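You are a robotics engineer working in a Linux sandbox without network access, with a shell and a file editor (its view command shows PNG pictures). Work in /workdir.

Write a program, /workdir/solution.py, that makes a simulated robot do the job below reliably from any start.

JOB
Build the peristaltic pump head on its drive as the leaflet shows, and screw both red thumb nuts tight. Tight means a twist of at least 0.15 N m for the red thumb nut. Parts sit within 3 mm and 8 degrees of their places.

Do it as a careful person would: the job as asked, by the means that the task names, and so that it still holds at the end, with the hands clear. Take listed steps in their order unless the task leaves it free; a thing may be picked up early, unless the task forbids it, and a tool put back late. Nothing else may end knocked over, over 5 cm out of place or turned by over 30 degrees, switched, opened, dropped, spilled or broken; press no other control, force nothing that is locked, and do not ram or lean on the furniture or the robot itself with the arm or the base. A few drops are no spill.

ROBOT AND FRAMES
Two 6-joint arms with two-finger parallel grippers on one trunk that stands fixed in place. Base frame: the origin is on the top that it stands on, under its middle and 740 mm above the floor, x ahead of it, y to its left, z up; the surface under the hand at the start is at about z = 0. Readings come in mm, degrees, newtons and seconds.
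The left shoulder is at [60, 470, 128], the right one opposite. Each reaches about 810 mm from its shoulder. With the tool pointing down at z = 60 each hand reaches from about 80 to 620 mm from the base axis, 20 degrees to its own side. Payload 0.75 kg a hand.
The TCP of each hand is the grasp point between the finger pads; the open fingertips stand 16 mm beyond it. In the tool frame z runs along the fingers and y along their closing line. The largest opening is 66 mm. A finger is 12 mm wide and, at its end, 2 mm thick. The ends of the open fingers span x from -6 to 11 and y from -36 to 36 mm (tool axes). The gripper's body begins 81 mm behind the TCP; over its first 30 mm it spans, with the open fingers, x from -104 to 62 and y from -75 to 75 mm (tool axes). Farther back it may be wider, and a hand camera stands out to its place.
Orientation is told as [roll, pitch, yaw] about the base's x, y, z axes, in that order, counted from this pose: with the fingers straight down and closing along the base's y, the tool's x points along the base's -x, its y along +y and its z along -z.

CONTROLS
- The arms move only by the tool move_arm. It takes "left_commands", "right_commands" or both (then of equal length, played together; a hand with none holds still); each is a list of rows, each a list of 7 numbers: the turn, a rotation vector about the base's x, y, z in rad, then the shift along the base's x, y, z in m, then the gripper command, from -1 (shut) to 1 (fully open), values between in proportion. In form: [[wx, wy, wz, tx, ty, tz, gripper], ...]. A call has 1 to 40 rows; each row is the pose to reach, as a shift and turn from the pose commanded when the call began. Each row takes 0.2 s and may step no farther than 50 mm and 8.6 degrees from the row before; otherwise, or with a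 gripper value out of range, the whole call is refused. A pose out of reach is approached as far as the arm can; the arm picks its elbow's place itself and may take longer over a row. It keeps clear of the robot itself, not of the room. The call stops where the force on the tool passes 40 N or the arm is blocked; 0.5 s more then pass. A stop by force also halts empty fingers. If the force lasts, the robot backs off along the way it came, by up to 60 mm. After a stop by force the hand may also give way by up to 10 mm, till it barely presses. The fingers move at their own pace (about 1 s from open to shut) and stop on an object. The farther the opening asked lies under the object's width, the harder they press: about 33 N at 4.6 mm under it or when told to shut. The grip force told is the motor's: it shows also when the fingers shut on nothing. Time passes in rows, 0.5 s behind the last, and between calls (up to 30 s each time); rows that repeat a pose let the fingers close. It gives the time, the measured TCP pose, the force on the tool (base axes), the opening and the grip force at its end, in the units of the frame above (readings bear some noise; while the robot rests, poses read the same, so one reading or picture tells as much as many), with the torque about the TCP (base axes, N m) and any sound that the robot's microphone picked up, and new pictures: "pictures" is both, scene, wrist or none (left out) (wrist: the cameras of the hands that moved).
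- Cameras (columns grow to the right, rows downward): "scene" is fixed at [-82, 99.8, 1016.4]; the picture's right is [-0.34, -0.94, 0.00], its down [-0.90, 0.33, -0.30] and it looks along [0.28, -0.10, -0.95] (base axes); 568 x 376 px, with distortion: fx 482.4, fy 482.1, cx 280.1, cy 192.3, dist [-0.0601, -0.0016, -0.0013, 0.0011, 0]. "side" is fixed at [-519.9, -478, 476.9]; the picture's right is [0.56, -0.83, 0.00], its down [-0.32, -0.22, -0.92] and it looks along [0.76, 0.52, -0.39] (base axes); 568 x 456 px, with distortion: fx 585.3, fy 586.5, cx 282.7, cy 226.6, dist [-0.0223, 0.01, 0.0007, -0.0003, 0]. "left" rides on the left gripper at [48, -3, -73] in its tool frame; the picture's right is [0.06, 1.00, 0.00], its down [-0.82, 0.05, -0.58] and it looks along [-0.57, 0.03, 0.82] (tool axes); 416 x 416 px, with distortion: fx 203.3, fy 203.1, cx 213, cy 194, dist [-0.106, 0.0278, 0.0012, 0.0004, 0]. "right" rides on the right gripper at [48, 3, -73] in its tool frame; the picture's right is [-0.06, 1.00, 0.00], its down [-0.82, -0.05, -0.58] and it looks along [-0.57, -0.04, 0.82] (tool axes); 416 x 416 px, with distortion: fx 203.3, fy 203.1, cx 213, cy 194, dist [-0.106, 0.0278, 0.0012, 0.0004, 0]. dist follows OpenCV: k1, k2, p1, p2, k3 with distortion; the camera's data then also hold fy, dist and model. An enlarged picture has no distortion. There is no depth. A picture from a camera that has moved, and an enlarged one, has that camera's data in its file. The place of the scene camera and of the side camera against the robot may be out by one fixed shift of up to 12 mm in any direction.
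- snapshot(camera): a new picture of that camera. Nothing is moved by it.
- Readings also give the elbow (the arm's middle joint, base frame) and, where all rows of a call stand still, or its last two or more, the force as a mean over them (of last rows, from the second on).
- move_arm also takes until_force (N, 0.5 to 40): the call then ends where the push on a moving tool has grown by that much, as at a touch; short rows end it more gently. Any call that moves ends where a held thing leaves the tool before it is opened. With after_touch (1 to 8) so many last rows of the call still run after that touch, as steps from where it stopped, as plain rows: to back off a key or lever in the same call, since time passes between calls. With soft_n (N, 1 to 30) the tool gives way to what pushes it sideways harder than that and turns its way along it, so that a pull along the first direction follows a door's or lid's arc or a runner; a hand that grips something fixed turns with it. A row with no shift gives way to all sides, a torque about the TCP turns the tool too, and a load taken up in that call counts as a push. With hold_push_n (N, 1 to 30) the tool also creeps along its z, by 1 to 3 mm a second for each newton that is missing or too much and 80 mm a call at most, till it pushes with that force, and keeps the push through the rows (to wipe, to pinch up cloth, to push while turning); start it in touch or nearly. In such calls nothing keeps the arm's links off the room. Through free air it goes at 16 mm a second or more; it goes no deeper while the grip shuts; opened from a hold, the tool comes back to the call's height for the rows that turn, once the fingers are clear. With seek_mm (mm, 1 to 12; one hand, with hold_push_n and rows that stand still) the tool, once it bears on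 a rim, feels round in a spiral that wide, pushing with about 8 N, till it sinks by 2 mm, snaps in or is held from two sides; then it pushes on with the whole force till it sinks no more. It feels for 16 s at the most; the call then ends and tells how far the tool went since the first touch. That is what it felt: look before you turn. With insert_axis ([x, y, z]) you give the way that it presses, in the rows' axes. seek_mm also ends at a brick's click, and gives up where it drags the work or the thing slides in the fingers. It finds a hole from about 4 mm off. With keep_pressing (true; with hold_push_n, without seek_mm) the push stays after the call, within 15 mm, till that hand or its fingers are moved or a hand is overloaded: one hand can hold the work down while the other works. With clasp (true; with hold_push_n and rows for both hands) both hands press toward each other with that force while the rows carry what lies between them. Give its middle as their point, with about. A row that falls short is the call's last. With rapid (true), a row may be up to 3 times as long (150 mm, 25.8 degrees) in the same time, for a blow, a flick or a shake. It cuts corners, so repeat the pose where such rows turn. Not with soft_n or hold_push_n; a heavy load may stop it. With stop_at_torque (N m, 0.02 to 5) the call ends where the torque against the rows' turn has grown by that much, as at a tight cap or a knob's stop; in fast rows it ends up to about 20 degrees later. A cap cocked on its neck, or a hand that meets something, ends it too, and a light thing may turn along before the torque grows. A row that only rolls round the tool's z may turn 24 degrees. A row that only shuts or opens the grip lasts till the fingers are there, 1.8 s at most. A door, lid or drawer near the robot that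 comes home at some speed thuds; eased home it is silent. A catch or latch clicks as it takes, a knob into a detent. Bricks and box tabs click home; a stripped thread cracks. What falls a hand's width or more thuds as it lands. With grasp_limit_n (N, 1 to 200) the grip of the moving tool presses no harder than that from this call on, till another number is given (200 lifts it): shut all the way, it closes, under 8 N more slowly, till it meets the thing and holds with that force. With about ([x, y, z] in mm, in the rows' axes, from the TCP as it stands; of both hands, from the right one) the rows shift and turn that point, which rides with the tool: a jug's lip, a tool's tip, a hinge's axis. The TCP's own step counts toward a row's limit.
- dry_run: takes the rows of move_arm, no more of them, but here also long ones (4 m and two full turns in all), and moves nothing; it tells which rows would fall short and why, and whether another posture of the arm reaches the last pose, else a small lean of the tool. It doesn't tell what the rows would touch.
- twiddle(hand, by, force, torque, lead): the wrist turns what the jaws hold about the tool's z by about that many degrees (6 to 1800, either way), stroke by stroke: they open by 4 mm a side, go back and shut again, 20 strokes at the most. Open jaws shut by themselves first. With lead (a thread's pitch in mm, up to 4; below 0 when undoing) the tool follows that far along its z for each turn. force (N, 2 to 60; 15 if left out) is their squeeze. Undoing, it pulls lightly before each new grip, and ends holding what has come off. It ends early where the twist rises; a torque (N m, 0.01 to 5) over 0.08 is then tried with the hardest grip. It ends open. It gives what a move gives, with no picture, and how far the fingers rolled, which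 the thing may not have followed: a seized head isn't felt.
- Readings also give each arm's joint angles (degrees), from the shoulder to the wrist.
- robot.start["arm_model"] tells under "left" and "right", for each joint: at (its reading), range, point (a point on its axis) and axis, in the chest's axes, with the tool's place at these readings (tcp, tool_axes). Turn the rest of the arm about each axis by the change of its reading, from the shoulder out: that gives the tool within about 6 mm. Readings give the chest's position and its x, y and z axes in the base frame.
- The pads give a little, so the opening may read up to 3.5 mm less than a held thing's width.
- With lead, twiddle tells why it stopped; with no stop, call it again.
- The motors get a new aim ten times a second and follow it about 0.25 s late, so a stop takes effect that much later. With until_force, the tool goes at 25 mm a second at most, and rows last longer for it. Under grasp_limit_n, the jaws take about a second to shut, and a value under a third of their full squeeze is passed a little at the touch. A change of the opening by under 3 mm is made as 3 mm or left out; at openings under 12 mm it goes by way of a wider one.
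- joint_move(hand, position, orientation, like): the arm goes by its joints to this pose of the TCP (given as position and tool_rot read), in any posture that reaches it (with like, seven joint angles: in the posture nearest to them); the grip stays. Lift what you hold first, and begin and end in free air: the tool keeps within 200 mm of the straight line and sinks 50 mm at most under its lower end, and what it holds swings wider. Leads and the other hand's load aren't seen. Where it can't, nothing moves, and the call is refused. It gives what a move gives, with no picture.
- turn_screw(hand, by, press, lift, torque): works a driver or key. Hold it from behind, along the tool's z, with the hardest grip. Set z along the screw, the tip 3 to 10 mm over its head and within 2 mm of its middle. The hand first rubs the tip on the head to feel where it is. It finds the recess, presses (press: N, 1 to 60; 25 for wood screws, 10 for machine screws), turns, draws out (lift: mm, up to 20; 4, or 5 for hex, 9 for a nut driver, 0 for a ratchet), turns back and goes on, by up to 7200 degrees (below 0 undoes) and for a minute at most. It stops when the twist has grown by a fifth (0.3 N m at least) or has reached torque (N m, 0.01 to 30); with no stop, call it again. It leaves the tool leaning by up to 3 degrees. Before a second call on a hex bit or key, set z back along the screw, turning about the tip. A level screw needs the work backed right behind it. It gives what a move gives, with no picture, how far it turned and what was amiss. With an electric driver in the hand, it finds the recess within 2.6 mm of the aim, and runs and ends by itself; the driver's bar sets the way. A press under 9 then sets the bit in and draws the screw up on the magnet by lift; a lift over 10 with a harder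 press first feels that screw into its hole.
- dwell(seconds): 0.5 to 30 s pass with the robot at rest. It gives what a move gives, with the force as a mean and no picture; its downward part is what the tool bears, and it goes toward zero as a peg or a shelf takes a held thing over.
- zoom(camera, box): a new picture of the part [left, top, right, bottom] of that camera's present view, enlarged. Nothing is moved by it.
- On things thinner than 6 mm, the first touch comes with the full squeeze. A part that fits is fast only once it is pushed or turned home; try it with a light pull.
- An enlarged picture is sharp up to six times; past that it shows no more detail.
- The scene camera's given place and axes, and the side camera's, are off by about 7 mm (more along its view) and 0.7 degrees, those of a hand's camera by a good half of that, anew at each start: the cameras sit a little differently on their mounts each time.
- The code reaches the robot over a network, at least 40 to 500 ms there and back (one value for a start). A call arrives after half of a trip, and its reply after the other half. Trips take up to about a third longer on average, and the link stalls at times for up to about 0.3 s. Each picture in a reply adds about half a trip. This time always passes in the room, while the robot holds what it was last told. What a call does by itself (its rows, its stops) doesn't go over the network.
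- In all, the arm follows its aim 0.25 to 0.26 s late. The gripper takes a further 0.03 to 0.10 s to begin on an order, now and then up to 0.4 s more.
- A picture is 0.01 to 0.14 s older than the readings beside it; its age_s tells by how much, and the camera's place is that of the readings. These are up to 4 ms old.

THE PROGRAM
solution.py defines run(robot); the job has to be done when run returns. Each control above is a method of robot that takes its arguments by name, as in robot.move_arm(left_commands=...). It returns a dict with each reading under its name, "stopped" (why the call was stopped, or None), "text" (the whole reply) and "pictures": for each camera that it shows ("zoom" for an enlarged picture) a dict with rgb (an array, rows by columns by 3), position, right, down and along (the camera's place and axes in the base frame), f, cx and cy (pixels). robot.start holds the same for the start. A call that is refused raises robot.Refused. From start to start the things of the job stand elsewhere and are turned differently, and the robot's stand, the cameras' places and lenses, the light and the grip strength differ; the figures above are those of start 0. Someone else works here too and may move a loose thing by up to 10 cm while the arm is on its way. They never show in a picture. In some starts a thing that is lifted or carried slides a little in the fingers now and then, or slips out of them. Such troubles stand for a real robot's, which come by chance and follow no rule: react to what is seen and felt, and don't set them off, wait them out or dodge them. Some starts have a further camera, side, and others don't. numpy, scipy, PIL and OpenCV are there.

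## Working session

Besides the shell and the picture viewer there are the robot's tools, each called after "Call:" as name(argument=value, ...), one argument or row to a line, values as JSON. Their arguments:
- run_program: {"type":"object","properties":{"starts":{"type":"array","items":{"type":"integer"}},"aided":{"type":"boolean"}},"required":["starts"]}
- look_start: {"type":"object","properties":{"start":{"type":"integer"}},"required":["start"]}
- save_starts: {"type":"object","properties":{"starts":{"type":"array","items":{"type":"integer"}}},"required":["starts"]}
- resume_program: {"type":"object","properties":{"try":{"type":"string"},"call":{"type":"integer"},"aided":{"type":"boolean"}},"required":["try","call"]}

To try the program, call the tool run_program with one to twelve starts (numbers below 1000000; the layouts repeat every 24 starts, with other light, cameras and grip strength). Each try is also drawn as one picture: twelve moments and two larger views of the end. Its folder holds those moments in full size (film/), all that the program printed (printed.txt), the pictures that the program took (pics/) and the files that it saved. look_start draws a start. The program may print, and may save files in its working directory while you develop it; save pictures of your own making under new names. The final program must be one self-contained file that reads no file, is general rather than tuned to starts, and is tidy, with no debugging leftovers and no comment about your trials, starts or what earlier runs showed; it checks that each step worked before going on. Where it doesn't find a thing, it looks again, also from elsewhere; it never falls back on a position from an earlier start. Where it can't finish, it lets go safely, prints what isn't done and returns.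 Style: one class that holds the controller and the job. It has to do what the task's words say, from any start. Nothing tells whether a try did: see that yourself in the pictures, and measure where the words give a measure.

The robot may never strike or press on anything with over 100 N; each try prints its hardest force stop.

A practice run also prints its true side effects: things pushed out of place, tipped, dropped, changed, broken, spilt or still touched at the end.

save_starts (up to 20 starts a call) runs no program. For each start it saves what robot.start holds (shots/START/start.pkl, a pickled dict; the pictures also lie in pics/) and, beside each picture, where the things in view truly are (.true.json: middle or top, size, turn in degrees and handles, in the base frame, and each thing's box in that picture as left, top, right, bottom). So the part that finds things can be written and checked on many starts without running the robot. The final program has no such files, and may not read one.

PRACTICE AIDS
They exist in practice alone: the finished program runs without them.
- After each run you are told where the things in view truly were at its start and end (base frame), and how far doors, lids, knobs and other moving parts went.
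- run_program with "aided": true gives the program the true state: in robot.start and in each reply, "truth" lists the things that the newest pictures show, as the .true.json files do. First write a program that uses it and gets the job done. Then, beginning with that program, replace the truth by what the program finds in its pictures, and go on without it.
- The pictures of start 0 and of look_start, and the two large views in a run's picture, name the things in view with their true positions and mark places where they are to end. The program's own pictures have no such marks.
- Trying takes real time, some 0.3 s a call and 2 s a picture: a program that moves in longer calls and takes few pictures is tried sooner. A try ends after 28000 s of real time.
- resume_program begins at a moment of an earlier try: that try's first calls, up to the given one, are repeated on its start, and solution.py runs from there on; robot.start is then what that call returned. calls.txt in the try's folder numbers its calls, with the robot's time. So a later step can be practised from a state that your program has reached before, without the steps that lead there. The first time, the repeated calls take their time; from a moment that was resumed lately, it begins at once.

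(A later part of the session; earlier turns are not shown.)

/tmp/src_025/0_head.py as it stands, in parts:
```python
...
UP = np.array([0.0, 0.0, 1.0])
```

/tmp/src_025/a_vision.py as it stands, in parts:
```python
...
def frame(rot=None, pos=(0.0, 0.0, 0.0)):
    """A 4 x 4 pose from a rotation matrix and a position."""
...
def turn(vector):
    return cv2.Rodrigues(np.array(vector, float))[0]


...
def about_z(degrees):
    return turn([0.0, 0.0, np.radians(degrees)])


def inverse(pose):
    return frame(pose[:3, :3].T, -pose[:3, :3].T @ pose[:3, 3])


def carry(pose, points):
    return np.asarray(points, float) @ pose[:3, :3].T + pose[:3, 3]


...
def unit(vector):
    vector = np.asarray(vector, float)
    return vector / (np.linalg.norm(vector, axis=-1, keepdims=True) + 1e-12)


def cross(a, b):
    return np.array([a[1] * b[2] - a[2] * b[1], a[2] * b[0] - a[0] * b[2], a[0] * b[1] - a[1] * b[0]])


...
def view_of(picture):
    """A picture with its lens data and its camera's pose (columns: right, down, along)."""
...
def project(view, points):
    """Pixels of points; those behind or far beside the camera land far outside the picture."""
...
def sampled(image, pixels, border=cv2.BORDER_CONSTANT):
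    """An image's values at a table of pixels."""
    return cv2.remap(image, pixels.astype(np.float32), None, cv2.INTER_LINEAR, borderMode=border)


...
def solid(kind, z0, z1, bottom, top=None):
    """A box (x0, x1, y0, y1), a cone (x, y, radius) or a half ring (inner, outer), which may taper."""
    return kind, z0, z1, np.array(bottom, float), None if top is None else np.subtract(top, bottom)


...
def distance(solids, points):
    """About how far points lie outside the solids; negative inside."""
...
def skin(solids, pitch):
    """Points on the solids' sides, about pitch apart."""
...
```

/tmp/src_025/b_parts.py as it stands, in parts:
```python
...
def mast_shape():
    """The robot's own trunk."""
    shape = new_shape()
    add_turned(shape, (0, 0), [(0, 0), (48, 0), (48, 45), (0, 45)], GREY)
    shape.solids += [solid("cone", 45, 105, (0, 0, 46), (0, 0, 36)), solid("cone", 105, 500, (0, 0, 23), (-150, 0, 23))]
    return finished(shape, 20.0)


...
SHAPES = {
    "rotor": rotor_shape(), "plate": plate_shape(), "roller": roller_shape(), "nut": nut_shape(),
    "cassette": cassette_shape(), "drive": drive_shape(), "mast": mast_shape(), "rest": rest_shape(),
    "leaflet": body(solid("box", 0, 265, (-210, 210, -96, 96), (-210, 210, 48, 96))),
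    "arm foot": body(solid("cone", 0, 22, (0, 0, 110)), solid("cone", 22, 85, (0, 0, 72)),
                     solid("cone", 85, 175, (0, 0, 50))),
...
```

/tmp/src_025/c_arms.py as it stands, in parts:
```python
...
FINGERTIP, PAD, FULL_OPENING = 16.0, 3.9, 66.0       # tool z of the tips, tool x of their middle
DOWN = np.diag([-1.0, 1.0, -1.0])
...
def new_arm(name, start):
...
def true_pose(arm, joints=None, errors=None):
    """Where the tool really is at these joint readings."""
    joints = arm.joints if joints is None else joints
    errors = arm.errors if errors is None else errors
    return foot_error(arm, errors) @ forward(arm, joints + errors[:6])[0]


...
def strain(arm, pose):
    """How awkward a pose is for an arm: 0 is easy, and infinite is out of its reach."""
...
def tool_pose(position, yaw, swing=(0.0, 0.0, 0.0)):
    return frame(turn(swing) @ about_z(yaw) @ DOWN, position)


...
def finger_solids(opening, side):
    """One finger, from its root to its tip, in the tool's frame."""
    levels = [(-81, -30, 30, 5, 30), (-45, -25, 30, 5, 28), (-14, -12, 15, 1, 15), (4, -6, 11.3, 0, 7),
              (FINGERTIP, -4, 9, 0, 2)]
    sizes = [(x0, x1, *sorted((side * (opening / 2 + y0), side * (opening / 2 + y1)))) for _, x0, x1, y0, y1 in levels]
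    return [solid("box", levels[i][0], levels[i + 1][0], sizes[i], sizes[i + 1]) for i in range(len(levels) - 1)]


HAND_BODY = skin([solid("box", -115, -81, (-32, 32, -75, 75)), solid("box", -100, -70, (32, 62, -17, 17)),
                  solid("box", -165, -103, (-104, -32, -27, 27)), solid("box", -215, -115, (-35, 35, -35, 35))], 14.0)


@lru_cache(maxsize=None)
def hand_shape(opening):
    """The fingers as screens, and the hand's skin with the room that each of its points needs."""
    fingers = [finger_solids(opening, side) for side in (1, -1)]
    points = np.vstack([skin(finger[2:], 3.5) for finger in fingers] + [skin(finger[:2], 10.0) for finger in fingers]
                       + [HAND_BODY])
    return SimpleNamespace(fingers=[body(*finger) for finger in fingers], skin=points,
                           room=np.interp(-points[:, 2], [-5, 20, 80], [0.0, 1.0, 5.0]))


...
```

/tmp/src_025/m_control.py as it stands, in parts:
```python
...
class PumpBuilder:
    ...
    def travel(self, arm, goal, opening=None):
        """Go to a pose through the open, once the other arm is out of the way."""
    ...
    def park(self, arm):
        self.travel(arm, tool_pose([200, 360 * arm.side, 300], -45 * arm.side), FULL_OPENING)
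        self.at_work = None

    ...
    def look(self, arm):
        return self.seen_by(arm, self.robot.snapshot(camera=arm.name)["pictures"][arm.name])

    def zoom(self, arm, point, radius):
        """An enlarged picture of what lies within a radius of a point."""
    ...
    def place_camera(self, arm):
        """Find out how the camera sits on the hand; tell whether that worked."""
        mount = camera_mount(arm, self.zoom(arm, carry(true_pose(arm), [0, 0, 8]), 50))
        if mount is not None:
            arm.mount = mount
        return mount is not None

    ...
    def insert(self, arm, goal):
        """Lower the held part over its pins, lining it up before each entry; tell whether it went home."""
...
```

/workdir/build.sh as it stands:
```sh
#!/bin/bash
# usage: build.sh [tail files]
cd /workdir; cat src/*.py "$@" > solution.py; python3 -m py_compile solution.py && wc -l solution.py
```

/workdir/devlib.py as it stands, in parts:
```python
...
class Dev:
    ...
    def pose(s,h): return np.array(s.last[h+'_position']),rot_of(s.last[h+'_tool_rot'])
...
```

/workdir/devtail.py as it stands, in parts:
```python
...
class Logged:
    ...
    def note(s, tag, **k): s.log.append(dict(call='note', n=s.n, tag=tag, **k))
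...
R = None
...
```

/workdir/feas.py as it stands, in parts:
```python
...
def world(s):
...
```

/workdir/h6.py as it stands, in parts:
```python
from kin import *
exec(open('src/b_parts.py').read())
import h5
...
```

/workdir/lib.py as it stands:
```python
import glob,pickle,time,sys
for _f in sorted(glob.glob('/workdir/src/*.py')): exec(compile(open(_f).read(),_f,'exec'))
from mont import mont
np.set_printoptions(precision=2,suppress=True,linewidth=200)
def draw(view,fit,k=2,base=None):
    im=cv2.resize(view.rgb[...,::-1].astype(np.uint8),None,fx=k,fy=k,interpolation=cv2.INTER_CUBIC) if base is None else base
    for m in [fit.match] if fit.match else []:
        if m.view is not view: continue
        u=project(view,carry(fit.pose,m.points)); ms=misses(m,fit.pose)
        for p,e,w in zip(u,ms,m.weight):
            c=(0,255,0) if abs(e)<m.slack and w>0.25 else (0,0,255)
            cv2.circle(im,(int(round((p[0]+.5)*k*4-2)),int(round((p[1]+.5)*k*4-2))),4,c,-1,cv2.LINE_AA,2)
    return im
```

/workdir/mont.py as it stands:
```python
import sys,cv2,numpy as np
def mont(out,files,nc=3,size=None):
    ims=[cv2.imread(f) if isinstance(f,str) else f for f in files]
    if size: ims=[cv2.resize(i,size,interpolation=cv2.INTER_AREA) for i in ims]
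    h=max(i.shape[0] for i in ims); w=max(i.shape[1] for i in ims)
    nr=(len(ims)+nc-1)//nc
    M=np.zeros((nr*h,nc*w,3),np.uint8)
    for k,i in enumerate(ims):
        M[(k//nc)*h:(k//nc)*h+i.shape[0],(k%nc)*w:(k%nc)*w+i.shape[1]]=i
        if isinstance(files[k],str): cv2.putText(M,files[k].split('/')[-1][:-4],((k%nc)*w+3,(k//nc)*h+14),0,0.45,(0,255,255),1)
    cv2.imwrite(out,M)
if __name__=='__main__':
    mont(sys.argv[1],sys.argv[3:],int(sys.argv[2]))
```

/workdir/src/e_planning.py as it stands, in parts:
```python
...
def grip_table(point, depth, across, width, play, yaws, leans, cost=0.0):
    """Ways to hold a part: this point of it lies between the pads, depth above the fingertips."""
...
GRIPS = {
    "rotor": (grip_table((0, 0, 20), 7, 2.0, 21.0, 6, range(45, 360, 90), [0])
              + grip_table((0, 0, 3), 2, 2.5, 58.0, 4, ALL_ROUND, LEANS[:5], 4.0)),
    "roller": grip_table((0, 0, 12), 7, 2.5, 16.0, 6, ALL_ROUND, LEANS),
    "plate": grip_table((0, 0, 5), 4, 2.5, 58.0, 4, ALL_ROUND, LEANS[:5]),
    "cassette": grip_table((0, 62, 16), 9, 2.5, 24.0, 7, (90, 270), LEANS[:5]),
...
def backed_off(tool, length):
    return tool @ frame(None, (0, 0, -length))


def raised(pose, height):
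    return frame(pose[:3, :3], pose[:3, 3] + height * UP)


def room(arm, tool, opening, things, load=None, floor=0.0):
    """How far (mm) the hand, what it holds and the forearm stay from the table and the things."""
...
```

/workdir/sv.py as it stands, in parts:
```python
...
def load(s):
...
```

```bash
cd /workdir && cat > t_hand.py <<'E'
def dev(B):
    a = B.arms[0]; B.park(B.arms[1]); B.park(a)
    side = view_of(R.start['pictures']['side'])
    def shot(tag, p, half):
        x, y = project(side, np.array(p, float)).tolist()
        r = R.zoom(camera='side', box=[x - half, y - half, x + half, y + half])
        R.note(tag, pic=r['pictures']['zoom'], tool=true_pose(a), opening=a.opening)
    shot('mast', (0, 0, 80), 60); shot('mast', (-40, 0, 200), 110)
    p = np.array([60, -250, 350.]); d = p - side.pose[:3, 3]; h = np.degrees(np.arctan2(d[1], d[0]))
    for dy in (0, 45, 90, 135, -90):
        B.travel(a, tool_pose(p, h + dy), 32); shot('hand%d' % dy, p + 80 * UP, 100)
    B.travel(a, tool_pose([70, -170, 120], 100), 66); B.place_camera(a)
    v = B.look(a); R.note('gap', view=v)
    B.park(a)
E
./build.sh devtail.py t_hand.py
```

```text
1856 solution.py
```

Call:
run_program(
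  starts=[3],
)

```text
start 3: the program ran to its end; ended at 5 s after 4 calls; force stops 0; side effects: none; picture: runs/026_start3/film.png
truly, at the start (base frame, mm): pump drive middle [190.0, -8.0, 58.0], turned -91.0 degrees; rotor middle [-39.0, -278.0, 16.0], turned -98.0 degrees; rotor plate middle [204.0, -237.0, 22.0], turned -105.0 degrees; roller middle [-82.0, -62.0, 10.0], turned 116.0 degrees; roller middle [119.0, -237.0, 10.0], turned -113.0 degrees; roller middle [16.0, -77.0, 10.0], turned 163.0 degrees; roller middle [98.0, -279.0, 10.0], turned -123.0 degrees; tube cassette middle [147.0, 216.0, 13.0], turned 133.0 degrees; red thumb nut middle [78.0, -2.0, 7.0], turned -156.0 degrees; red thumb nut middle [-54.0, 141.0, 7.0], turned 25.0 degrees
truly, at the end (base frame, mm): pump drive middle [190.0, -8.0, 58.0], turned -91.0 degrees; rotor middle [-39.0, -278.0, 16.0], turned -98.0 degrees; rotor plate middle [204.0, -237.0, 22.0], turned -105.0 degrees; roller middle [-82.0, -62.0, 10.0], turned 116.0 degrees; roller middle [119.0, -237.0, 10.0], turned -113.0 degrees; roller middle [16.0, -77.0, 10.0], turned 163.0 degrees; roller middle [98.0, -279.0, 10.0], turned -123.0 degrees; tube cassette middle [147.0, 216.0, 13.0], turned 133.0 degrees; red thumb nut middle [78.0, -2.0, 7.0], turned -156.0 degrees; red thumb nut middle [-54.0, 141.0, 7.0], turned 25.0 degrees; rotor rest middle [215.0, -195.0, 9.0], turned -105.0 degrees; pump head leaflet middle [451.0, -56.0, 133.0], turned -86.0 degrees
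           ~~~~~~~~~~~~^^
```

```bash
cd /workdir && tail -25 runs/026_start3/trace.txt | cut -c1-200
```

```text
  File "solution.py", line 1836, in run
    try: dev(B)
         ~~~^^^
  File "solution.py", line 1850, in dev
    shot('mast', (0, 0, 80), 60); shot('mast', (-40, 0, 200), 110)
                                  ~~~~^^^^^^^^^^^^^^^^^^^^^^^^^^^^
  File "solution.py", line 1848, in shot
    r = R.zoom(camera='side', box=[x - half, y - half, x + half, y + half])
  File "solution.py", line 1753, in g
    try: r = f(**k)
             ~^^^^^
           ~~~~~~~~~~~~^^
Refused: -10.468621027288663 is not a number from 0 to 568

  4 PRINT     return self._answer()
           ~~~~~~~~~~~~^^
Refused: -10.468621027288663 is not a number from 0 to 568

  4 cpu 1
```

```bash
cd /workdir && sed -i 's/x, y = project(side, np.array(p, float)).tolist()/x, y = np.clip(project(side, np.array(p, float)), half + 1, np.array([567, 455]) - half).tolist()/' t_hand.py && ./build.sh devtail.py t_hand.py
```

```text
1856 solution.py
```

Call:
run_program(
  starts=[3],
)

```text
start 3: the program ran to its end; ended at 32 s after 18 calls; force stops 0; side effects: none; picture: runs/027_start3/film.png
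truly, at the start (base frame, mm): pump drive middle [190.0, -8.0, 58.0], turned -91.0 degrees; rotor middle [-39.0, -278.0, 16.0], turned -98.0 degrees; rotor plate middle [204.0, -237.0, 22.0], turned -105.0 degrees; roller middle [-82.0, -62.0, 10.0], turned 116.0 degrees; roller middle [119.0, -237.0, 10.0], turned -113.0 degrees; roller middle [16.0, -77.0, 10.0], turned 163.0 degrees; roller middle [98.0, -279.0, 10.0], turned -123.0 degrees; tube cassette middle [147.0, 216.0, 13.0], turned 133.0 degrees; red thumb nut middle [78.0, -2.0, 7.0], turned -156.0 degrees; red thumb nut middle [-54.0, 141.0, 7.0], turned 25.0 degrees
truly, at the end (base frame, mm): pump drive middle [190.0, -8.0, 58.0], turned -91.0 degrees; rotor middle [-39.0, -278.0, 16.0], turned -98.0 degrees; rotor plate middle [204.0, -237.0, 22.0], turned -105.0 degrees; roller middle [-82.0, -62.0, 10.0], turned 116.0 degrees; roller middle [119.0, -237.0, 10.0], turned -113.0 degrees; roller middle [16.0, -77.0, 10.0], turned 163.0 degrees; roller middle [98.0, -279.0, 10.0], turned -123.0 degrees; tube cassette middle [147.0, 216.0, 13.0], turned 133.0 degrees; red thumb nut middle [78.0, -2.0, 7.0], turned -156.0 degrees; red thumb nut middle [-54.0, 141.0, 7.0], turned 25.0 degrees; rotor rest middle [215.0, -195.0, 9.0], turned -105.0 degrees; pump head leaflet middle [451.0, -56.0, 133.0], turned -86.0 degrees
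```

```bash
cd /workdir && export OMP_NUM_THREADS=1 && cat > /tmp/t.py <<'E'
import sys; sys.path.insert(0,'/workdir')
from lib import *
L=[e for e in pickle.load(open('runs/027_start3/log.pkl','rb')) if e['call']=='note' and 'pic' in e]
ims=[]
for e in L:
    v=view_of(e['pic']); im=np.clip(255*(v.rgb[...,::-1]/255)**0.6,0,255).astype(np.uint8); print(e['tag'],im.shape,v.focal)
    ims.append(im)
mont('/tmp/m.png',ims,3)
E
python3 /tmp/t.py
```

```text
mast (453, 568, 3) [1960.1 1960.1]
mast (453, 568, 3) [1065.3 1065.3]
hand0 (453, 568, 3) [1171.6 1171.6]
hand45 (453, 568, 3) [1171.6 1171.6]
hand90 (453, 568, 3) [1171.6 1171.6]
hand135 (453, 568, 3) [1171.6 1171.6]
hand-90 (453, 568, 3) [1171.6 1171.6]
```

View /tmp/m.png

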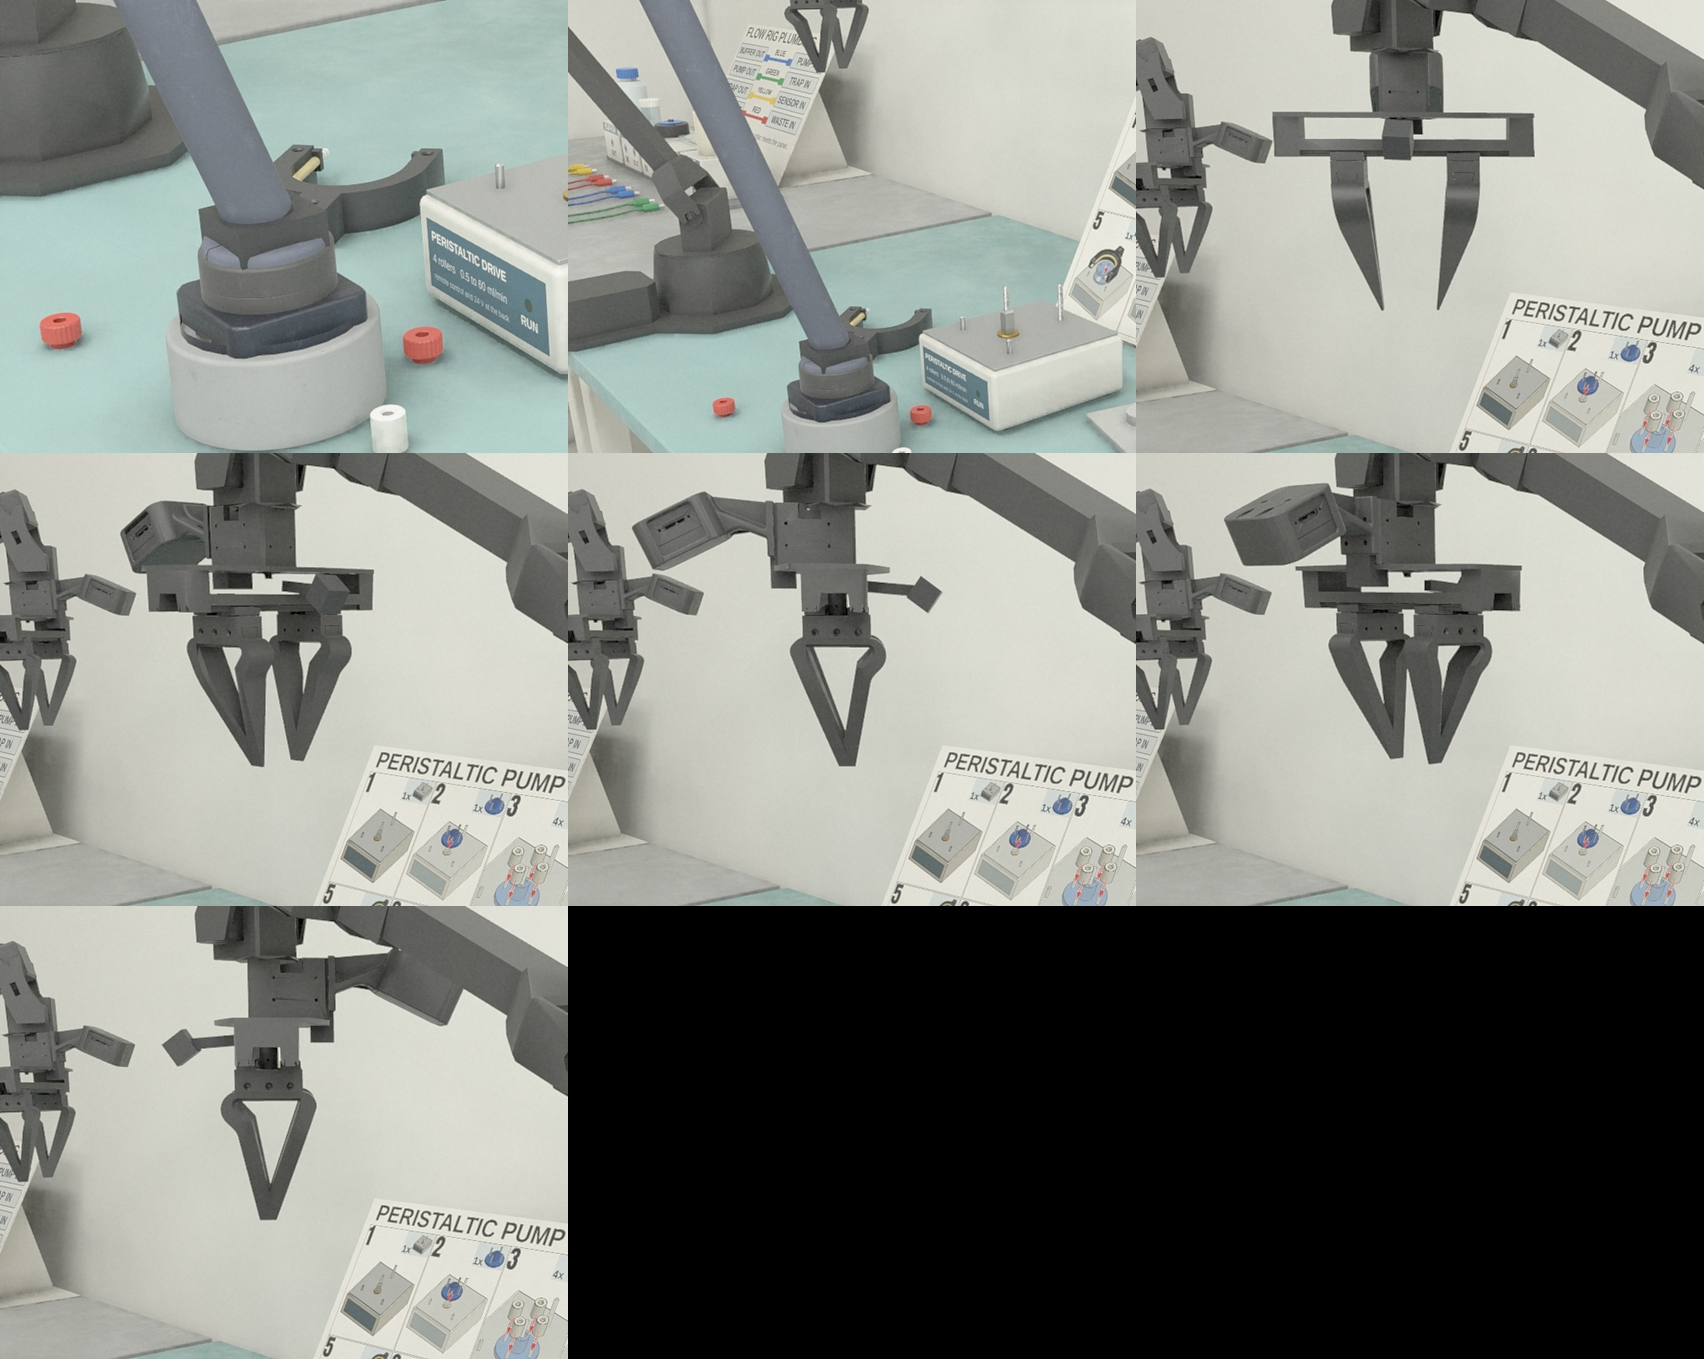

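```bash
cd /workdir && export OMP_NUM_THREADS=1 && cat > /tmp/t.py <<'E'
import sys; sys.path.insert(0,'/workdir')
from lib import *
L={e['tag']+str(i*(e['tag']=='mast')or ''):e for i,e in enumerate([e for e in pickle.load(open('runs/027_start3/log.pkl','rb')) if e['call']=='note' and 'pic' in e])}
def rect(e,origin,ax,ay,xr,yr,k=3):
    v=view_of(e['pic']); im=np.clip(255*(v.rgb[...,::-1]/255)**0.6,0,255).astype(np.float32)
    X,Y=np.meshgrid(np.arange(*xr,1/k),np.arange(*yr,1/k))
    out=sampled(im,project(v,origin+X[...,None]*ax+Y[...,None]*ay)).astype(np.uint8).copy()
    for x in range(-200,200,20):
        if xr[0]<x<xr[1]: u=int((x-xr[0])*k); out[::3,u]=(0,0,255); cv2.putText(out,str(x),(u-12,12),0,.4,(255,0,0))
    for y in range(-300,300,20):
        if yr[0]<y<yr[1]: u=int((y-yr[0])*k); out[u,::3]=(0,0,255); cv2.putText(out,str(y),(0,u+4),0,.4,(255,0,0))
    return out
ims=[]
for tag,a in (('hand90',0),('hand-90',0),('hand0',1)):
    T=L[tag]['tool']; ims.append(rect(L[tag],T[:3,3],T[:3,a],T[:3,2],(-130,90) if a==0 else (-100,100),(-200,40),2.6))
mont('/tmp/m.png',ims,3)
e=L['mast']; v=view_of(e['pic']); d=unit(-v.pose[:3,3]*[1,1,0]); cv2.imwrite('/tmp/m2.png',rect(e,np.zeros(3),np.cross(d,UP),-UP,(-90,100),(-190,30)))
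E
python3 /tmp/t.py
```

```text
(no output)
```

View /tmp/m.png

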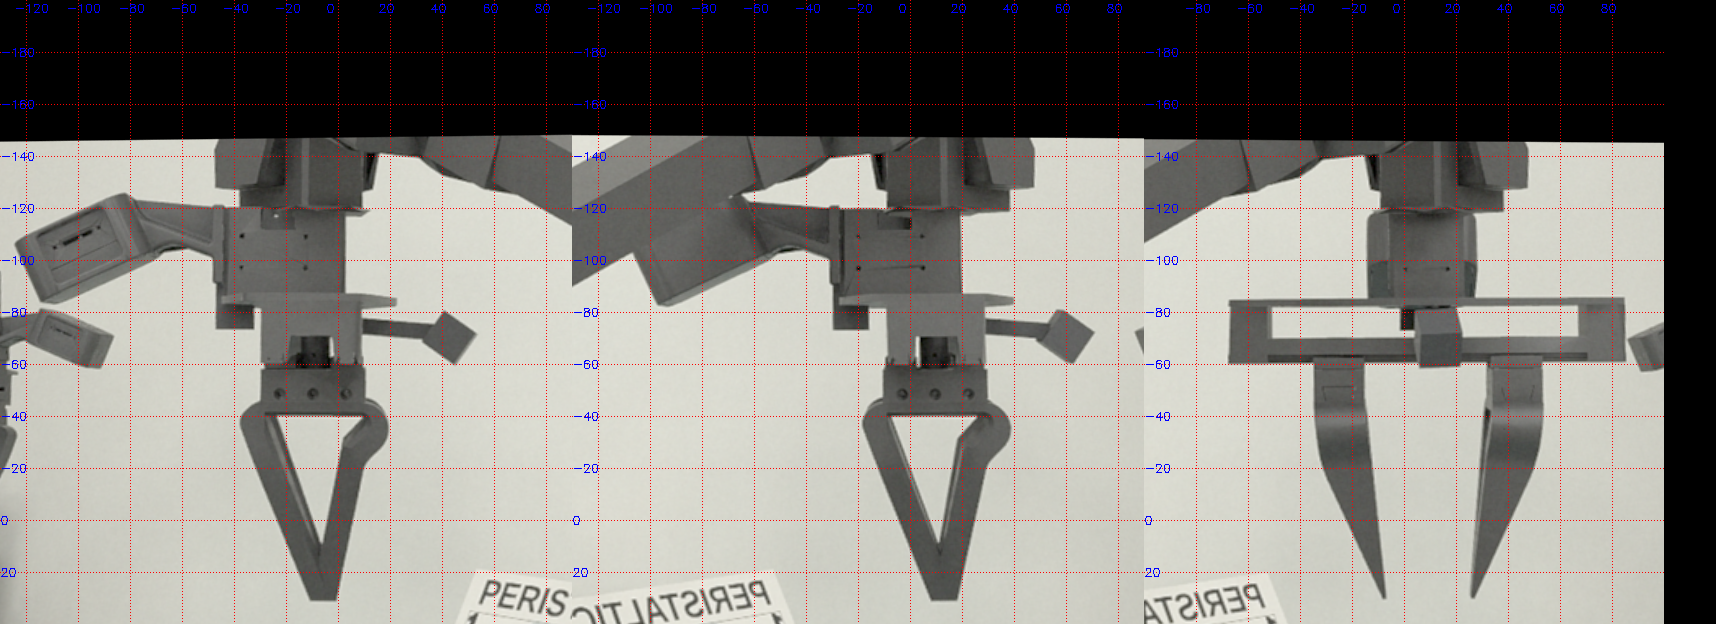

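View /tmp/m2.png

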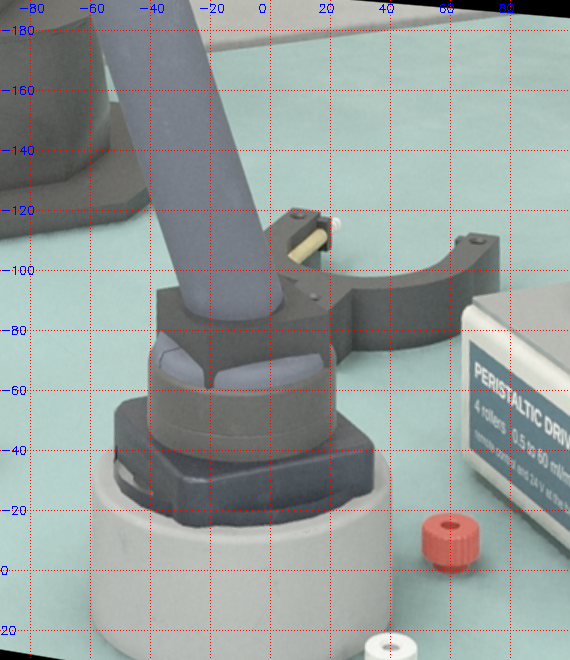

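```bash
cd /workdir && export OMP_NUM_THREADS=1 && python3 - <<'E'
s=open('src/c_arms.py').read()
s=s.replace('''    levels = [(-81, -30, 30, 5, 30), (-45, -25, 30, 5, 28), (-14, -12, 15, 1, 15), (4, -6, 11.3, 0, 7),
              (FINGERTIP, -4, 9, 0, 2)]''','''    levels = [(-75, -24, 24, 5, 28), (-50, -29, 30, 5, 28), (-37, -22, 22, 4, 26), (-14, -12, 15, 1, 15),
              (4, -6, 11.3, 0, 7), (FINGERTIP, -3, 9, 0, 2)]''')
s=s.replace('''HAND_BODY = skin([solid("box", -115, -81, (-32, 32, -75, 75)), solid("box", -100, -70, (32, 62, -17, 17)),
                  solid("box", -165, -103, (-104, -32, -27, 27)), solid("box", -215, -115, (-35, 35, -35, 35))], 14.0)''',
'''HAND_BODY = skin([solid("box", -96, -75, (-20, 20, -76, 76)), solid("box", -102, -96, (-36, 32, -76, 76)),
                  solid("box", -96, -74, (38, 63, -10, 10)), solid("box", -141, -98, (-116, -30, -22, 22)),
                  solid("cone", -215, -135, (0, 0, 42))], 14.0)''')
s=s.replace("[skin(finger[2:], 3.5) for finger in fingers] + [skin(finger[:2], 10.0) for finger in fingers]","[skin(finger[3:], 3.5) for finger in fingers] + [skin(finger[:3], 10.0) for finger in fingers]")
open('src/c_arms.py','w').write(s)
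s=open('src/b_parts.py').read()
s=s.replace('''    shape.solids += [solid("cone", 45, 105, (0, 0, 46), (0, 0, 36)), solid("cone", 105, 500, (0, 0, 23), (-150, 0, 23))]''',
'''    shape.solids += [solid("cone", 45, 64, (0, 0, 44)), solid("cone", 64, 104, (0, 0, 32)),
                     solid("cone", 104, 500, (0, 0, 20), (-155, 0, 24))]''')
s=s.replace("[(0, 0), (48, 0), (48, 45), (0, 45)]","[(0, 0), (49, 0), (49, 45), (0, 45)]")
open('src/b_parts.py','w').write(s)
E
cat > /tmp/t.py <<'E'
import sys; sys.path.insert(0,'/workdir')
from feas import *
st=pickle.load(open('shots/0/start.pkl','rb')); arms=[new_arm(n,st) for n in ('right','left')]
things,drive=world(3)
nut=[t for t in things if t.kind=='nut'][0]; print(len(hand_shape(32).skin))
mast=things[0]
for md,G in ((1.5,GRIPS['nut']),(1.5,grip_table((0, 0, 9.5), 6, 0.5, 20.4, 4, range(0,360,5), range(-20,25,5)))):
 for dk in ('drive','drive with cassette'):
  mast.doubt=md; drive.shape=SHAPES[dk]; res=[]
  for a in arms[:1]:
    for g in G:
        tool=nut.pose@g.tool; sts=[backed_off(tool,l) for l in (0,15,45)]
        if max(strain(a,s) for s in sts)<np.inf:
            res.append((float(round(min(room(a,s,g.opening,[mast,drive],floor=-9) for s in sts),1)),g.yaw,g.lean,[float(round(min(room(a,s,g.opening,[t],floor=-99) for s in sts),1)) for t in (mast,drive)]))
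  print(md,dk,sorted(res,reverse=True)[:6])
E
python3 /tmp/t.py
```

```text
1478
1.5 drive [(-5.6, 120, 0, [-5.1, -5.6]), (-5.8, 300, 0, [-5.8, -5.6]), (-8.8, 195, 0, [-8.8, -6.3]), (-9.2, 165, 15, [0.2, -9.2]), (-9.2, 150, 15, [1.2, -9.2]), (-9.8, 15, 0, [-9.8, -5.6])]
1.5 drive with cassette [(-5.6, 120, 0, [-5.1, -5.6]), (-5.8, 300, 0, [-5.8, -5.6]), (-8.8, 195, 0, [-8.8, -6.3]), (-9.8, 15, 0, [-9.8, -5.6]), (-9.9, 165, 15, [0.2, -9.9]), (-11.1, 285, 0, [-11.1, -8.0])]
1.5 drive [(-5.6, 300, 0, [-5.6, -5.6]), (-5.6, 190, 0, [-5.3, -5.6]), (-5.6, 120, 0, [-5.1, -5.6]), (-6.0, 5, 0, [-6.0, -5.1]), (-6.2, 10, 0, [-6.2, -5.6]), (-6.8, 305, 0, [-6.8, -5.1])]
1.5 drive with cassette [(-5.6, 300, 0, [-5.6, -5.6]), (-5.6, 190, 0, [-5.3, -5.6]), (-5.6, 120, 0, [-5.1, -5.6]), (-6.0, 5, 0, [-6.0, -5.1]), (-6.2, 10, 0, [-6.2, -5.6]), (-6.8, 305, 0, [-6.8, -5.1])]
```

```bash
cd /workdir && export OMP_NUM_THREADS=1 && cat > /tmp/t.py <<'E'
import sys; sys.path.insert(0,'/workdir')
from feas import *
st=pickle.load(open('shots/0/start.pkl','rb')); arms=[new_arm(n,st) for n in ('right','left')]
things,drive=world(3)
nut=[t for t in things if t.kind=='nut'][0]
mast=things[0]; mast.doubt=1.5; drive.shape=SHAPES['drive with cassette']
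for side in (10,15,20,25,30):
  res=[]
  for a in arms:
   for yaw in range(0,360,15):
    for lean in (-15,0,15):
      for sg in (1,-1):
        rot=about_z(yaw)@turn([0,np.radians(lean),0])@turn([np.radians(sg*side),0,0])@DOWN
        tool=nut.pose@frame(rot,np.array([0,0,9.5])-rot@[2.5,0,16-3.5]); op=30
        sts=[backed_off(tool,l) for l in (0,15,45)]; sn=max(strain(a,s) for s in sts)
        if sn<np.inf:
            res.append((float(round(min(room(a,s,op,[mast,drive],floor=-99) for s in sts),1)),a.name[0],yaw,lean,sg,float(round(sn,1)),float(round(room(a,tool,op,[]),1))))
  print(side,sorted(res,reverse=True)[:5])
E
python3 /tmp/t.py
```

```text
10 [(-5.4, 'r', 315, 0, 1, 0.0, 3.1), (-5.4, 'r', 0, 0, -1, 0.3, 3.1), (-5.4, 'l', 315, 0, 1, 0.2, 3.1), (-5.4, 'l', 0, 0, -1, 0.0, 3.1), (-6.3, 'r', 135, 0, -1, 0.0, 3.1)]
15 [(-4.0, 'r', 345, 0, -1, 0.0, 1.7), (-4.0, 'l', 345, 0, -1, 0.0, 1.7), (-6.7, 'r', 165, 15, -1, 0.1, 0.6), (-6.7, 'r', 165, 0, 1, 0.0, 1.7), (-6.7, 'l', 165, 15, -1, 0.2, 0.6)]
20 [(-4.7, 'r', 345, 0, -1, 0.1, 0.4), (-4.7, 'l', 345, 0, -1, 1.1, 0.4), (-6.0, 'r', 165, 15, -1, 2.7, -0.7), (-6.0, 'l', 165, 15, -1, 0.3, -0.7), (-6.1, 'r', 330, 0, 1, 0.5, 0.4)]
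25 [(-4.0, 'r', 150, 0, -1, 5.0, -0.9), (-4.0, 'l', 150, 0, -1, 0.0, -0.9), (-4.9, 'r', 135, 15, 1, 0.2, -1.9), (-5.1, 'l', 165, 15, -1, 0.5, -1.9), (-5.7, 'l', 180, 15, -1, 0.1, -1.9)]
30 [(-3.7, 'l', 150, 0, -1, 0.1, -2.0), (-3.9, 'r', 330, 0, -1, 0.0, -2.0), (-4.8, 'r', 150, 0, 1, 0.0, -2.0), (-5.1, 'r', 165, -15, 1, 0.7, -3.3), (-5.3, 'l', 345, 0, 1, 0.1, -2.0)]
```

```bash
cd /workdir && export OMP_NUM_THREADS=1 && cat > /tmp/t.py <<'E'
import sys; sys.path.insert(0,'/workdir')
from feas import *
from scipy.optimize import differential_evolution
st=pickle.load(open('shots/0/start.pkl','rb')); arms=[new_arm(n,st) for n in ('right','left')]
things,drive=world(3)
nut=[t for t in things if t.kind=='nut'][0]
mast=things[0]; mast.doubt=1.5
def tool_of(x,depth=3.5):
    yaw,lean,side,ac=x
    rot=about_z(yaw)@turn([0,np.radians(lean),0])@turn([np.radians(side),0,0])@DOWN
    return frame(rot,nut.pose[:3,3]+np.array([0,0,9.5])-rot@[ac,0,16-depth])
def clear(x,op,show=False):
    h=hand_shape(op); out=[]
    for l in (0,15):
        P=carry(backed_off(tool_of(x),l),h.skin)
        for t in (mast,drive):
            d=distance(t.shape.solids,carry(inverse(t.pose),P)); i=d.argmin(); out.append(d[i])
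            if show and not l: print('   ',t.kind,'%.1f'%d[i],h.skin[i],P[i])
    return min(out)
for dk in ('drive','drive with cassette'):
  drive.shape=SHAPES[dk]
  for sb in (0.1,30,50):
    r=differential_evolution(lambda x:-clear(x,28),[(0,360),(-70,70),(-sb,sb),(0,6)],seed=1,maxiter=25,popsize=20,polish=False)
    print(dk,sb,r.x,-r.fun); clear(r.x,28,True)
E
python3 /tmp/t.py
```

```text
drive 0.1 [5.93 8.94 0.01 0.76] 0.6127763735810134
    mast 0.6 [ 63.   0. -74.] [ 30.21  -6.97 104.62]
    drive 0.6 [-29. -42. -50.] [121.23 -39.75  66.61]
drive 30 [174.03  -2.97 -29.76   2.67] 8.849417382502466
    mast 8.8 [-25.5 -26.  -43.5] [52.65 -4.6  72.4 ]
    drive 9.8 [ 63.   0. -74.] [137.33 -51.37  81.36]
drive 50 [173.84  -2.76 -30.22   1.73] 9.42464170564269
    mast 9.5 [-25.5 -26.  -43.5] [53.29 -5.09 72.22]
    drive 9.4 [ 63. -10. -74.] [138.93 -43.67  86.23]
drive with cassette 0.1 [262.54  68.76  -0.02   4.82] -0.48377704632243734
    mast -0.5 [ 19.67 -36.33 -29.33] [ 37.63 -30.63  38.5 ]
    drive -0.1 [ 30.  42. -50.] [113.29 -56.15  55.61]
drive with cassette 30 [180.91   0.88  29.52   3.  ] 4.484625303532802
    mast 5.3 [-25.5  18.5 -43.5] [48.43  9.02 66.9 ]
    drive 4.5 [ 50.5  10.  -74. ] [123.71  32.65  90.42]
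drive with cassette 50 [168.36  -0.46 -34.68   0.32] 7.515022867294348
    mast 7.5 [-25.5 -18.5 -43.5] [ 49.8  -13.19  66.28]
    drive 7.5 [ 63. -10. -74.] [131.72 -54.92  85.82]
```

```bash
cd /workdir && export OMP_NUM_THREADS=1 && python3 - <<'E'
s=open('src/c_arms.py').read()
i=s.index('HAND_BODY = '); j=s.index('@lru_cache')
s=s[:i]+'''HAND_BODY = skin([solid("box", -96, -75, (-20, 20, -76, 76)), solid("box", -102, -96, (-36, 32, -76, 76)),
                  solid("box", -86, -75, (42, 63, -10, 10), (52, 55, -10, 10)), solid("box", -96, -95, (48, 52, -10, 10)),
                  solid("box", -121, -99, (-116, -39, -22, 22), (-105, -98, -22, 22)),
                  solid("box", -141, -121, (-80, -39, -22, 22), (-116, -39, -22, 22)),
                  solid("cone", -215, -135, (0, 0, 42))], 11.0)


'''+s[j:]
open('src/c_arms.py','w').write(s)
s=open('src/b_parts.py').read()
s=s.replace('''solid("cone", 64, 104, (0, 0, 32)),
                     solid("cone", 104, 500, (0, 0, 20), (-155, 0, 24))]''','''solid("cone", 64, 86, (0, 0, 32)),
                     solid("box", 86, 104, (-23, 23, -23, 23)), solid("cone", 104, 500, (0, 0, 19), (-155, 0, 24))]''')
open('src/b_parts.py','w').write(s)
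E
sed -i 's/for sb in (0.1,30,50)/for sb,yb in ((0.1,(-60,60)),(0.1,(120,240)),(12,(-60,60)),(12,(120,240)))/; s/\[(0,360),(-70,70)/[yb,(-30,30)/; s/maxiter=25,popsize=20/maxiter=20,popsize=12/' /tmp/t.py; python3 /tmp/t.py
```

```text
drive 0.1 [-0.93  4.41  0.05  0.06] 6.244979803958543
    mast 6.8 [ 55. -10. -75.] [ 29.8  -11.29 100.96]
    drive 6.2 [-25.5 -41.  -43.5] [107.12 -43.52  63.33]
drive 0.1 [150.46   2.25  -0.08   0.09] 0.38147888188964174
    mast 0.4 [-25.5  41.  -43.5] [ 33.58 -24.05  64.39]
    drive 0.4 [ 22. -40. -37.] [115.03  22.91  59.88]
drive 12 [-0.63  4.24 -0.05  0.03] 6.227315197508929
    mast 6.5 [ 55. -10. -75.] [ 29.54 -11.39 100.83]
    drive 6.2 [-25.5 -41.  -43.5] [107.14 -43.28  63.5 ]
drive 12 [165.15   0.95  11.27   5.61] 3.4849407761820856
    mast 3.5 [-22.    25.33 -37.  ] [46.57 -9.36 62.53]
    drive 3.5 [ 30. -42. -50.] [114.41  43.59  62.98]
drive with cassette 0.1 [-1.    4.41 -0.09  0.03] 6.311083254746199
    mast 6.8 [ 55. -10. -75.] [ 29.75 -11.03 100.98]
    drive 6.3 [-98.   0. -99.] [184.29  -3.67 113.14]
drive with cassette 0.1 [150.99   1.26   0.02   1.8 ] 0.4297220345928281
    mast 0.4 [-22.    32.67 -37.  ] [ 40.4  -18.49  58.48]
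    drive 0.4 [ 22. -40. -37.] [114.11  23.73  59.42]
drive with cassette 12 [-0.09  4.12  5.25  0.32] 5.8765449400221
    mast 6.6 [ 55. -10. -75.] [ 29.63 -19.89  99.43]
    drive 5.9 [-25.5 -41.  -43.5] [107.41 -48.    59.52]
drive with cassette 12 [165.32   1.12  11.33   4.72] 3.4394121266780786
    mast 3.4 [-25.5  18.5 -43.5] [45.85 -0.96 67.44]
    drive 3.5 [ 30. -42. -50.] [114.99  43.57  63.02]
```

```bash
cd /workdir && export OMP_NUM_THREADS=1 && cat t_dry.py | head -30; python3 - <<'E'
import pickle
L=pickle.load(open('runs/012_start1/log.pkl','rb'))
seen=0
for e in L:
    if e['call']=='dry_run' and any(k.endswith('fall short') for k in e['r']):
        print({k:str(v)[:400] for k,v in e['r'].items() if k!='text'}); seen+=1
        if seen>1: break
E
```

```text
def dev(B):
    arm = B.arms[0]; B.park(B.arms[1]); rng = np.random.default_rng(1); out = []
    B.slide(arm, tool_pose((170, -220, 280), 0), 30)
    for group in ('base', 'mast'):
        n = 0
        while n < 150:
            if group == 'base': r, h = rng.uniform(90, 260), np.radians(rng.uniform(0, 150)); p = np.array([60 + r * np.cos(h), -470 + r * np.sin(h), 10])
            else: r, h = rng.uniform(60, 160), np.radians(rng.uniform(-130, 50)); p = np.array([r * np.cos(h), r * np.sin(h), 10])
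            g = tool_pose(p, rng.uniform(-180, 180)) @ frame(turn([0, np.radians(rng.choice([0, 0, 0, 15, -15, 30, -30])), 0]))
            top = raised(g, 220)
            if strain(arm, g) == np.inf or strain(arm, top) == np.inf: continue
            n += 1
            st = joints_along(arm, glide(arm, true_pose(arm), top, 60) + [g]); poses = [arm.read] + [forward(arm, q)[0] for q in st[3:-2:4] + st[-2:]]
            r = R.dry_run(right_commands=rows_of(poses, 30)); out.append((group, g, len(poses) - 1, r['text'], [k for k in r]))
    pickle.dump(out, open('out.pkl', 'wb'))
{'stopped': 'None', 'right hand would fall short': 'row 8, 9, 10, 11 (row 8: joint 6 at its end (1 is at the shoulder); short by 12.0 mm and 122.0 degrees; no clear posture reaches the last pose from here)', 'pictures': '{}'}
{'stopped': 'None', 'right hand would fall short': 'row 8, 9 (row 8: joint 6 at its end (1 is at the shoulder); short by 4.0 mm and 63.0 degrees; another posture of the arm reaches the last pose)', 'pictures': '{}'}
```

```bash
cd /workdir && export OMP_NUM_THREADS=1 && cat > /tmp/t.py <<'E'
import sys,re; sys.path.insert(0,'/workdir')
from lib import *
O=pickle.load(open('runs/012_start1/out.pkl','rb')); h=hand_shape(30); res=[]
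for grp,g,n,text,keys in O:
    if grp!='mast': continue
    m=re.search(r'fall short.*',text); why=m.group(0)[11:] if m else ''
    d=min(distance(SHAPES['mast'].solids,carry(raised(g,z),h.skin)).min() for z in (0,))
    top=distance(SHAPES['mast'].solids,carry(raised(g,220),h.skin)).min()
    P=carry(g,h.skin); i=distance(SHAPES['mast'].solids,P).argmin()
    if top>25 and d<32 and 'joint' not in why: res.append((round(d,1),h.skin[i].round(),P[i,2].round(),why[:90]))
for r in sorted(res,key=lambda r:r[0])[8:]: print(*r)
E
python3 /tmp/t.py
```

```text
-8.9 [  41.   10. -145.] 115.0  row 4 (row 4: the arm would meet the robot's body; short by 133.0 mm and 0.0 degrees; no 
-8.7 [ 20.  65. -75.] 77.0  row 3 (row 3: the arm would meet the robot's body; short by 52.0 mm and 0.0 degrees; no c
-8.5 [ 20. -76. -86.] 96.0  row 4 (row 4: the arm would meet the robot's body; short by 41.0 mm and 0.0 degrees; no c
-8.5 [ 20.  76. -86.] 96.0  row 3 (row 3: the arm would meet the robot's body; short by 34.0 mm and 0.0 degrees; no c
-8.5 [ 26.  42. -44.] 54.0  row 2 (row 2: the arm would meet the robot's body; short by 50.0 mm and 0.0 degrees; no c
-8.4 [ 32. -54. -96.] 94.0  row 4 (row 4: the arm would meet the robot's body; short by 35.0 mm and 0.0 degrees; no c
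-8.4 [ 32.  76. -96.] 94.0  row 3 (row 3: the arm would meet the robot's body; short by 15.0 mm and 0.0 degrees; no c
-8.0 [ 20.  76. -86.] 94.0  row 4 (row 4: the arm would meet the robot's body; short by 59.0 mm and 0.0 degrees; no c
-8.0 [ 52.  10. -86.] 96.0  row 3 (row 3: the arm would meet the robot's body; short by 59.0 mm and 0.0 degrees; no c
-8.0 [ 63. -10. -86.] 96.0  row 4 (row 4: the arm would meet the robot's body; short by 16.0 mm and 0.0 degrees; no c
-8.0 [ 63.   0. -86.] 96.0  row 3 (row 3: the arm would meet the robot's body; short by 62.0 mm and 0.0 degrees; no c
-7.5 [-105.  -22.  -99.] 78.0  row 8 (row 8: the arm would meet the robot's body; short by 92.0 mm and 0.0 degrees; no c
-7.3 [-20. -76. -86.] 95.0  row 7 (row 7: the arm would meet the robot's body; short by 44.0 mm and 0.0 degrees; no c
-6.8 [ 20.  76. -86.] 94.0  row 3 (row 3: the arm would meet the robot's body; short by 59.0 mm and 0.0 degrees; no c
-6.0 [ 10.  76. -75.] 70.0  row 6 (row 6: the arm would meet the robot's body; short by 22.0 mm and 0.0 degrees; no c
-5.2 [-105.   22.  -99.] 78.0  row 8 (row 8: the arm would meet the robot's body; short by 18.0 mm and 0.0 degrees; no c
-4.4 [-26.  42. -44.] 54.0  row 6 (row 6: the arm would meet the robot's body; short by 36.0 mm and 0.0 degrees; no c
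-4.0 [ 30. -43. -50.] 60.0  row 3 (row 3: the arm would meet the robot's body; short by 39.0 mm and 0.0 degrees; no c
-3.5 [ 10.  76. -86.] 79.0  row 5 (row 5: the arm would meet the robot's body; short by 18.0 mm and 0.0 degrees; no c
-2.5 [ 28. -43. -58.] 59.0  row 4 (row 4: the arm would meet the robot's body; short by 16.0 mm and 0.0 degrees; no c
-1.0 [ 20.  76. -75.] 85.0  row 3 (row 3: the arm would meet the robot's body; short by 33.0 mm and 0.0 degrees; no c
-0.9 [  41.   10. -215.] 176.0 
-0.8 [-20. -76. -75.] 77.0 
-0.4 [ 63. -10. -86.] 96.0 
1.3 [  32.   65. -102.] 82.0 
3.5 [-10.  76. -75.] 85.0 
4.1 [ 32.  76. -96.] 106.0 
5.1 [-98. -22. -99.] 109.0 
5.9 [-20.  76. -75.] 85.0 
6.3 [ 63. -10. -86.] 96.0 
8.3 [ 63.  10. -86.] 53.0 
8.5 [-98.  22. -99.] 109.0 
8.8 [ -36.   76. -102.] 112.0 
9.7 [-36.  76. -96.] 93.0 
10.0 [ 63.   0. -86.] 96.0 
10.9 [-105.  -11.  -99.] 109.0 
11.8 [-98.  22. -99.] 109.0 
13.2 [ -36.   76. -102.] 112.0 
14.2 [-26. -42. -44.] 59.0 
15.2 [ -17.   76. -102.] 112.0 
15.5 [ 20.  76. -86.] 96.0 
15.8 [ 26. -42. -44.] 61.0  row 4 (row 4: the arm would meet the robot's body; short by 41.0 mm and 0.0 degrees; anot
16.8 [  9. -15.  16.] 1.0 
17.2 [  32.   65. -102.] 100.0 
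17.4 [  32.   65. -102.] 112.0 
17.5 [-98.  22. -99.] 80.0 
19.8 [ 26.  34. -44.] 59.0 
20.0 [-20.  76. -75.] 65.0 
20.0 [ 20.  76. -75.] 65.0 
21.0 [ 20.  76. -75.] 85.0 
21.0 [ 10. -76. -75.] 85.0 
21.2 [  0.  76. -75.] 85.0 
22.8 [-29.  43. -50.] 68.0 
22.9 [ 30. -35. -50.] 66.0 
23.0 [-105.   22.  -99.] 109.0 
23.0 [-105.  -22.  -99.] 109.0 
24.0 [-20. -76. -75.] 88.0 
24.3 [ 20.  76. -75.] 85.0 
24.5 [ 20. -76. -75.] 88.0 
25.8 [-20.  76. -86.] 87.0 
28.0 [-20. -76. -75.] 85.0 
28.3 [-105.  -22.  -99.] 109.0 
28.8 [-105.  -22.  -99.] 133.0 
30.6 [  0. -76. -75.] 75.0 
31.3 [ 20.  76. -75.] 85.0 
31.7 [-20. -76. -75.] 85.0 
```

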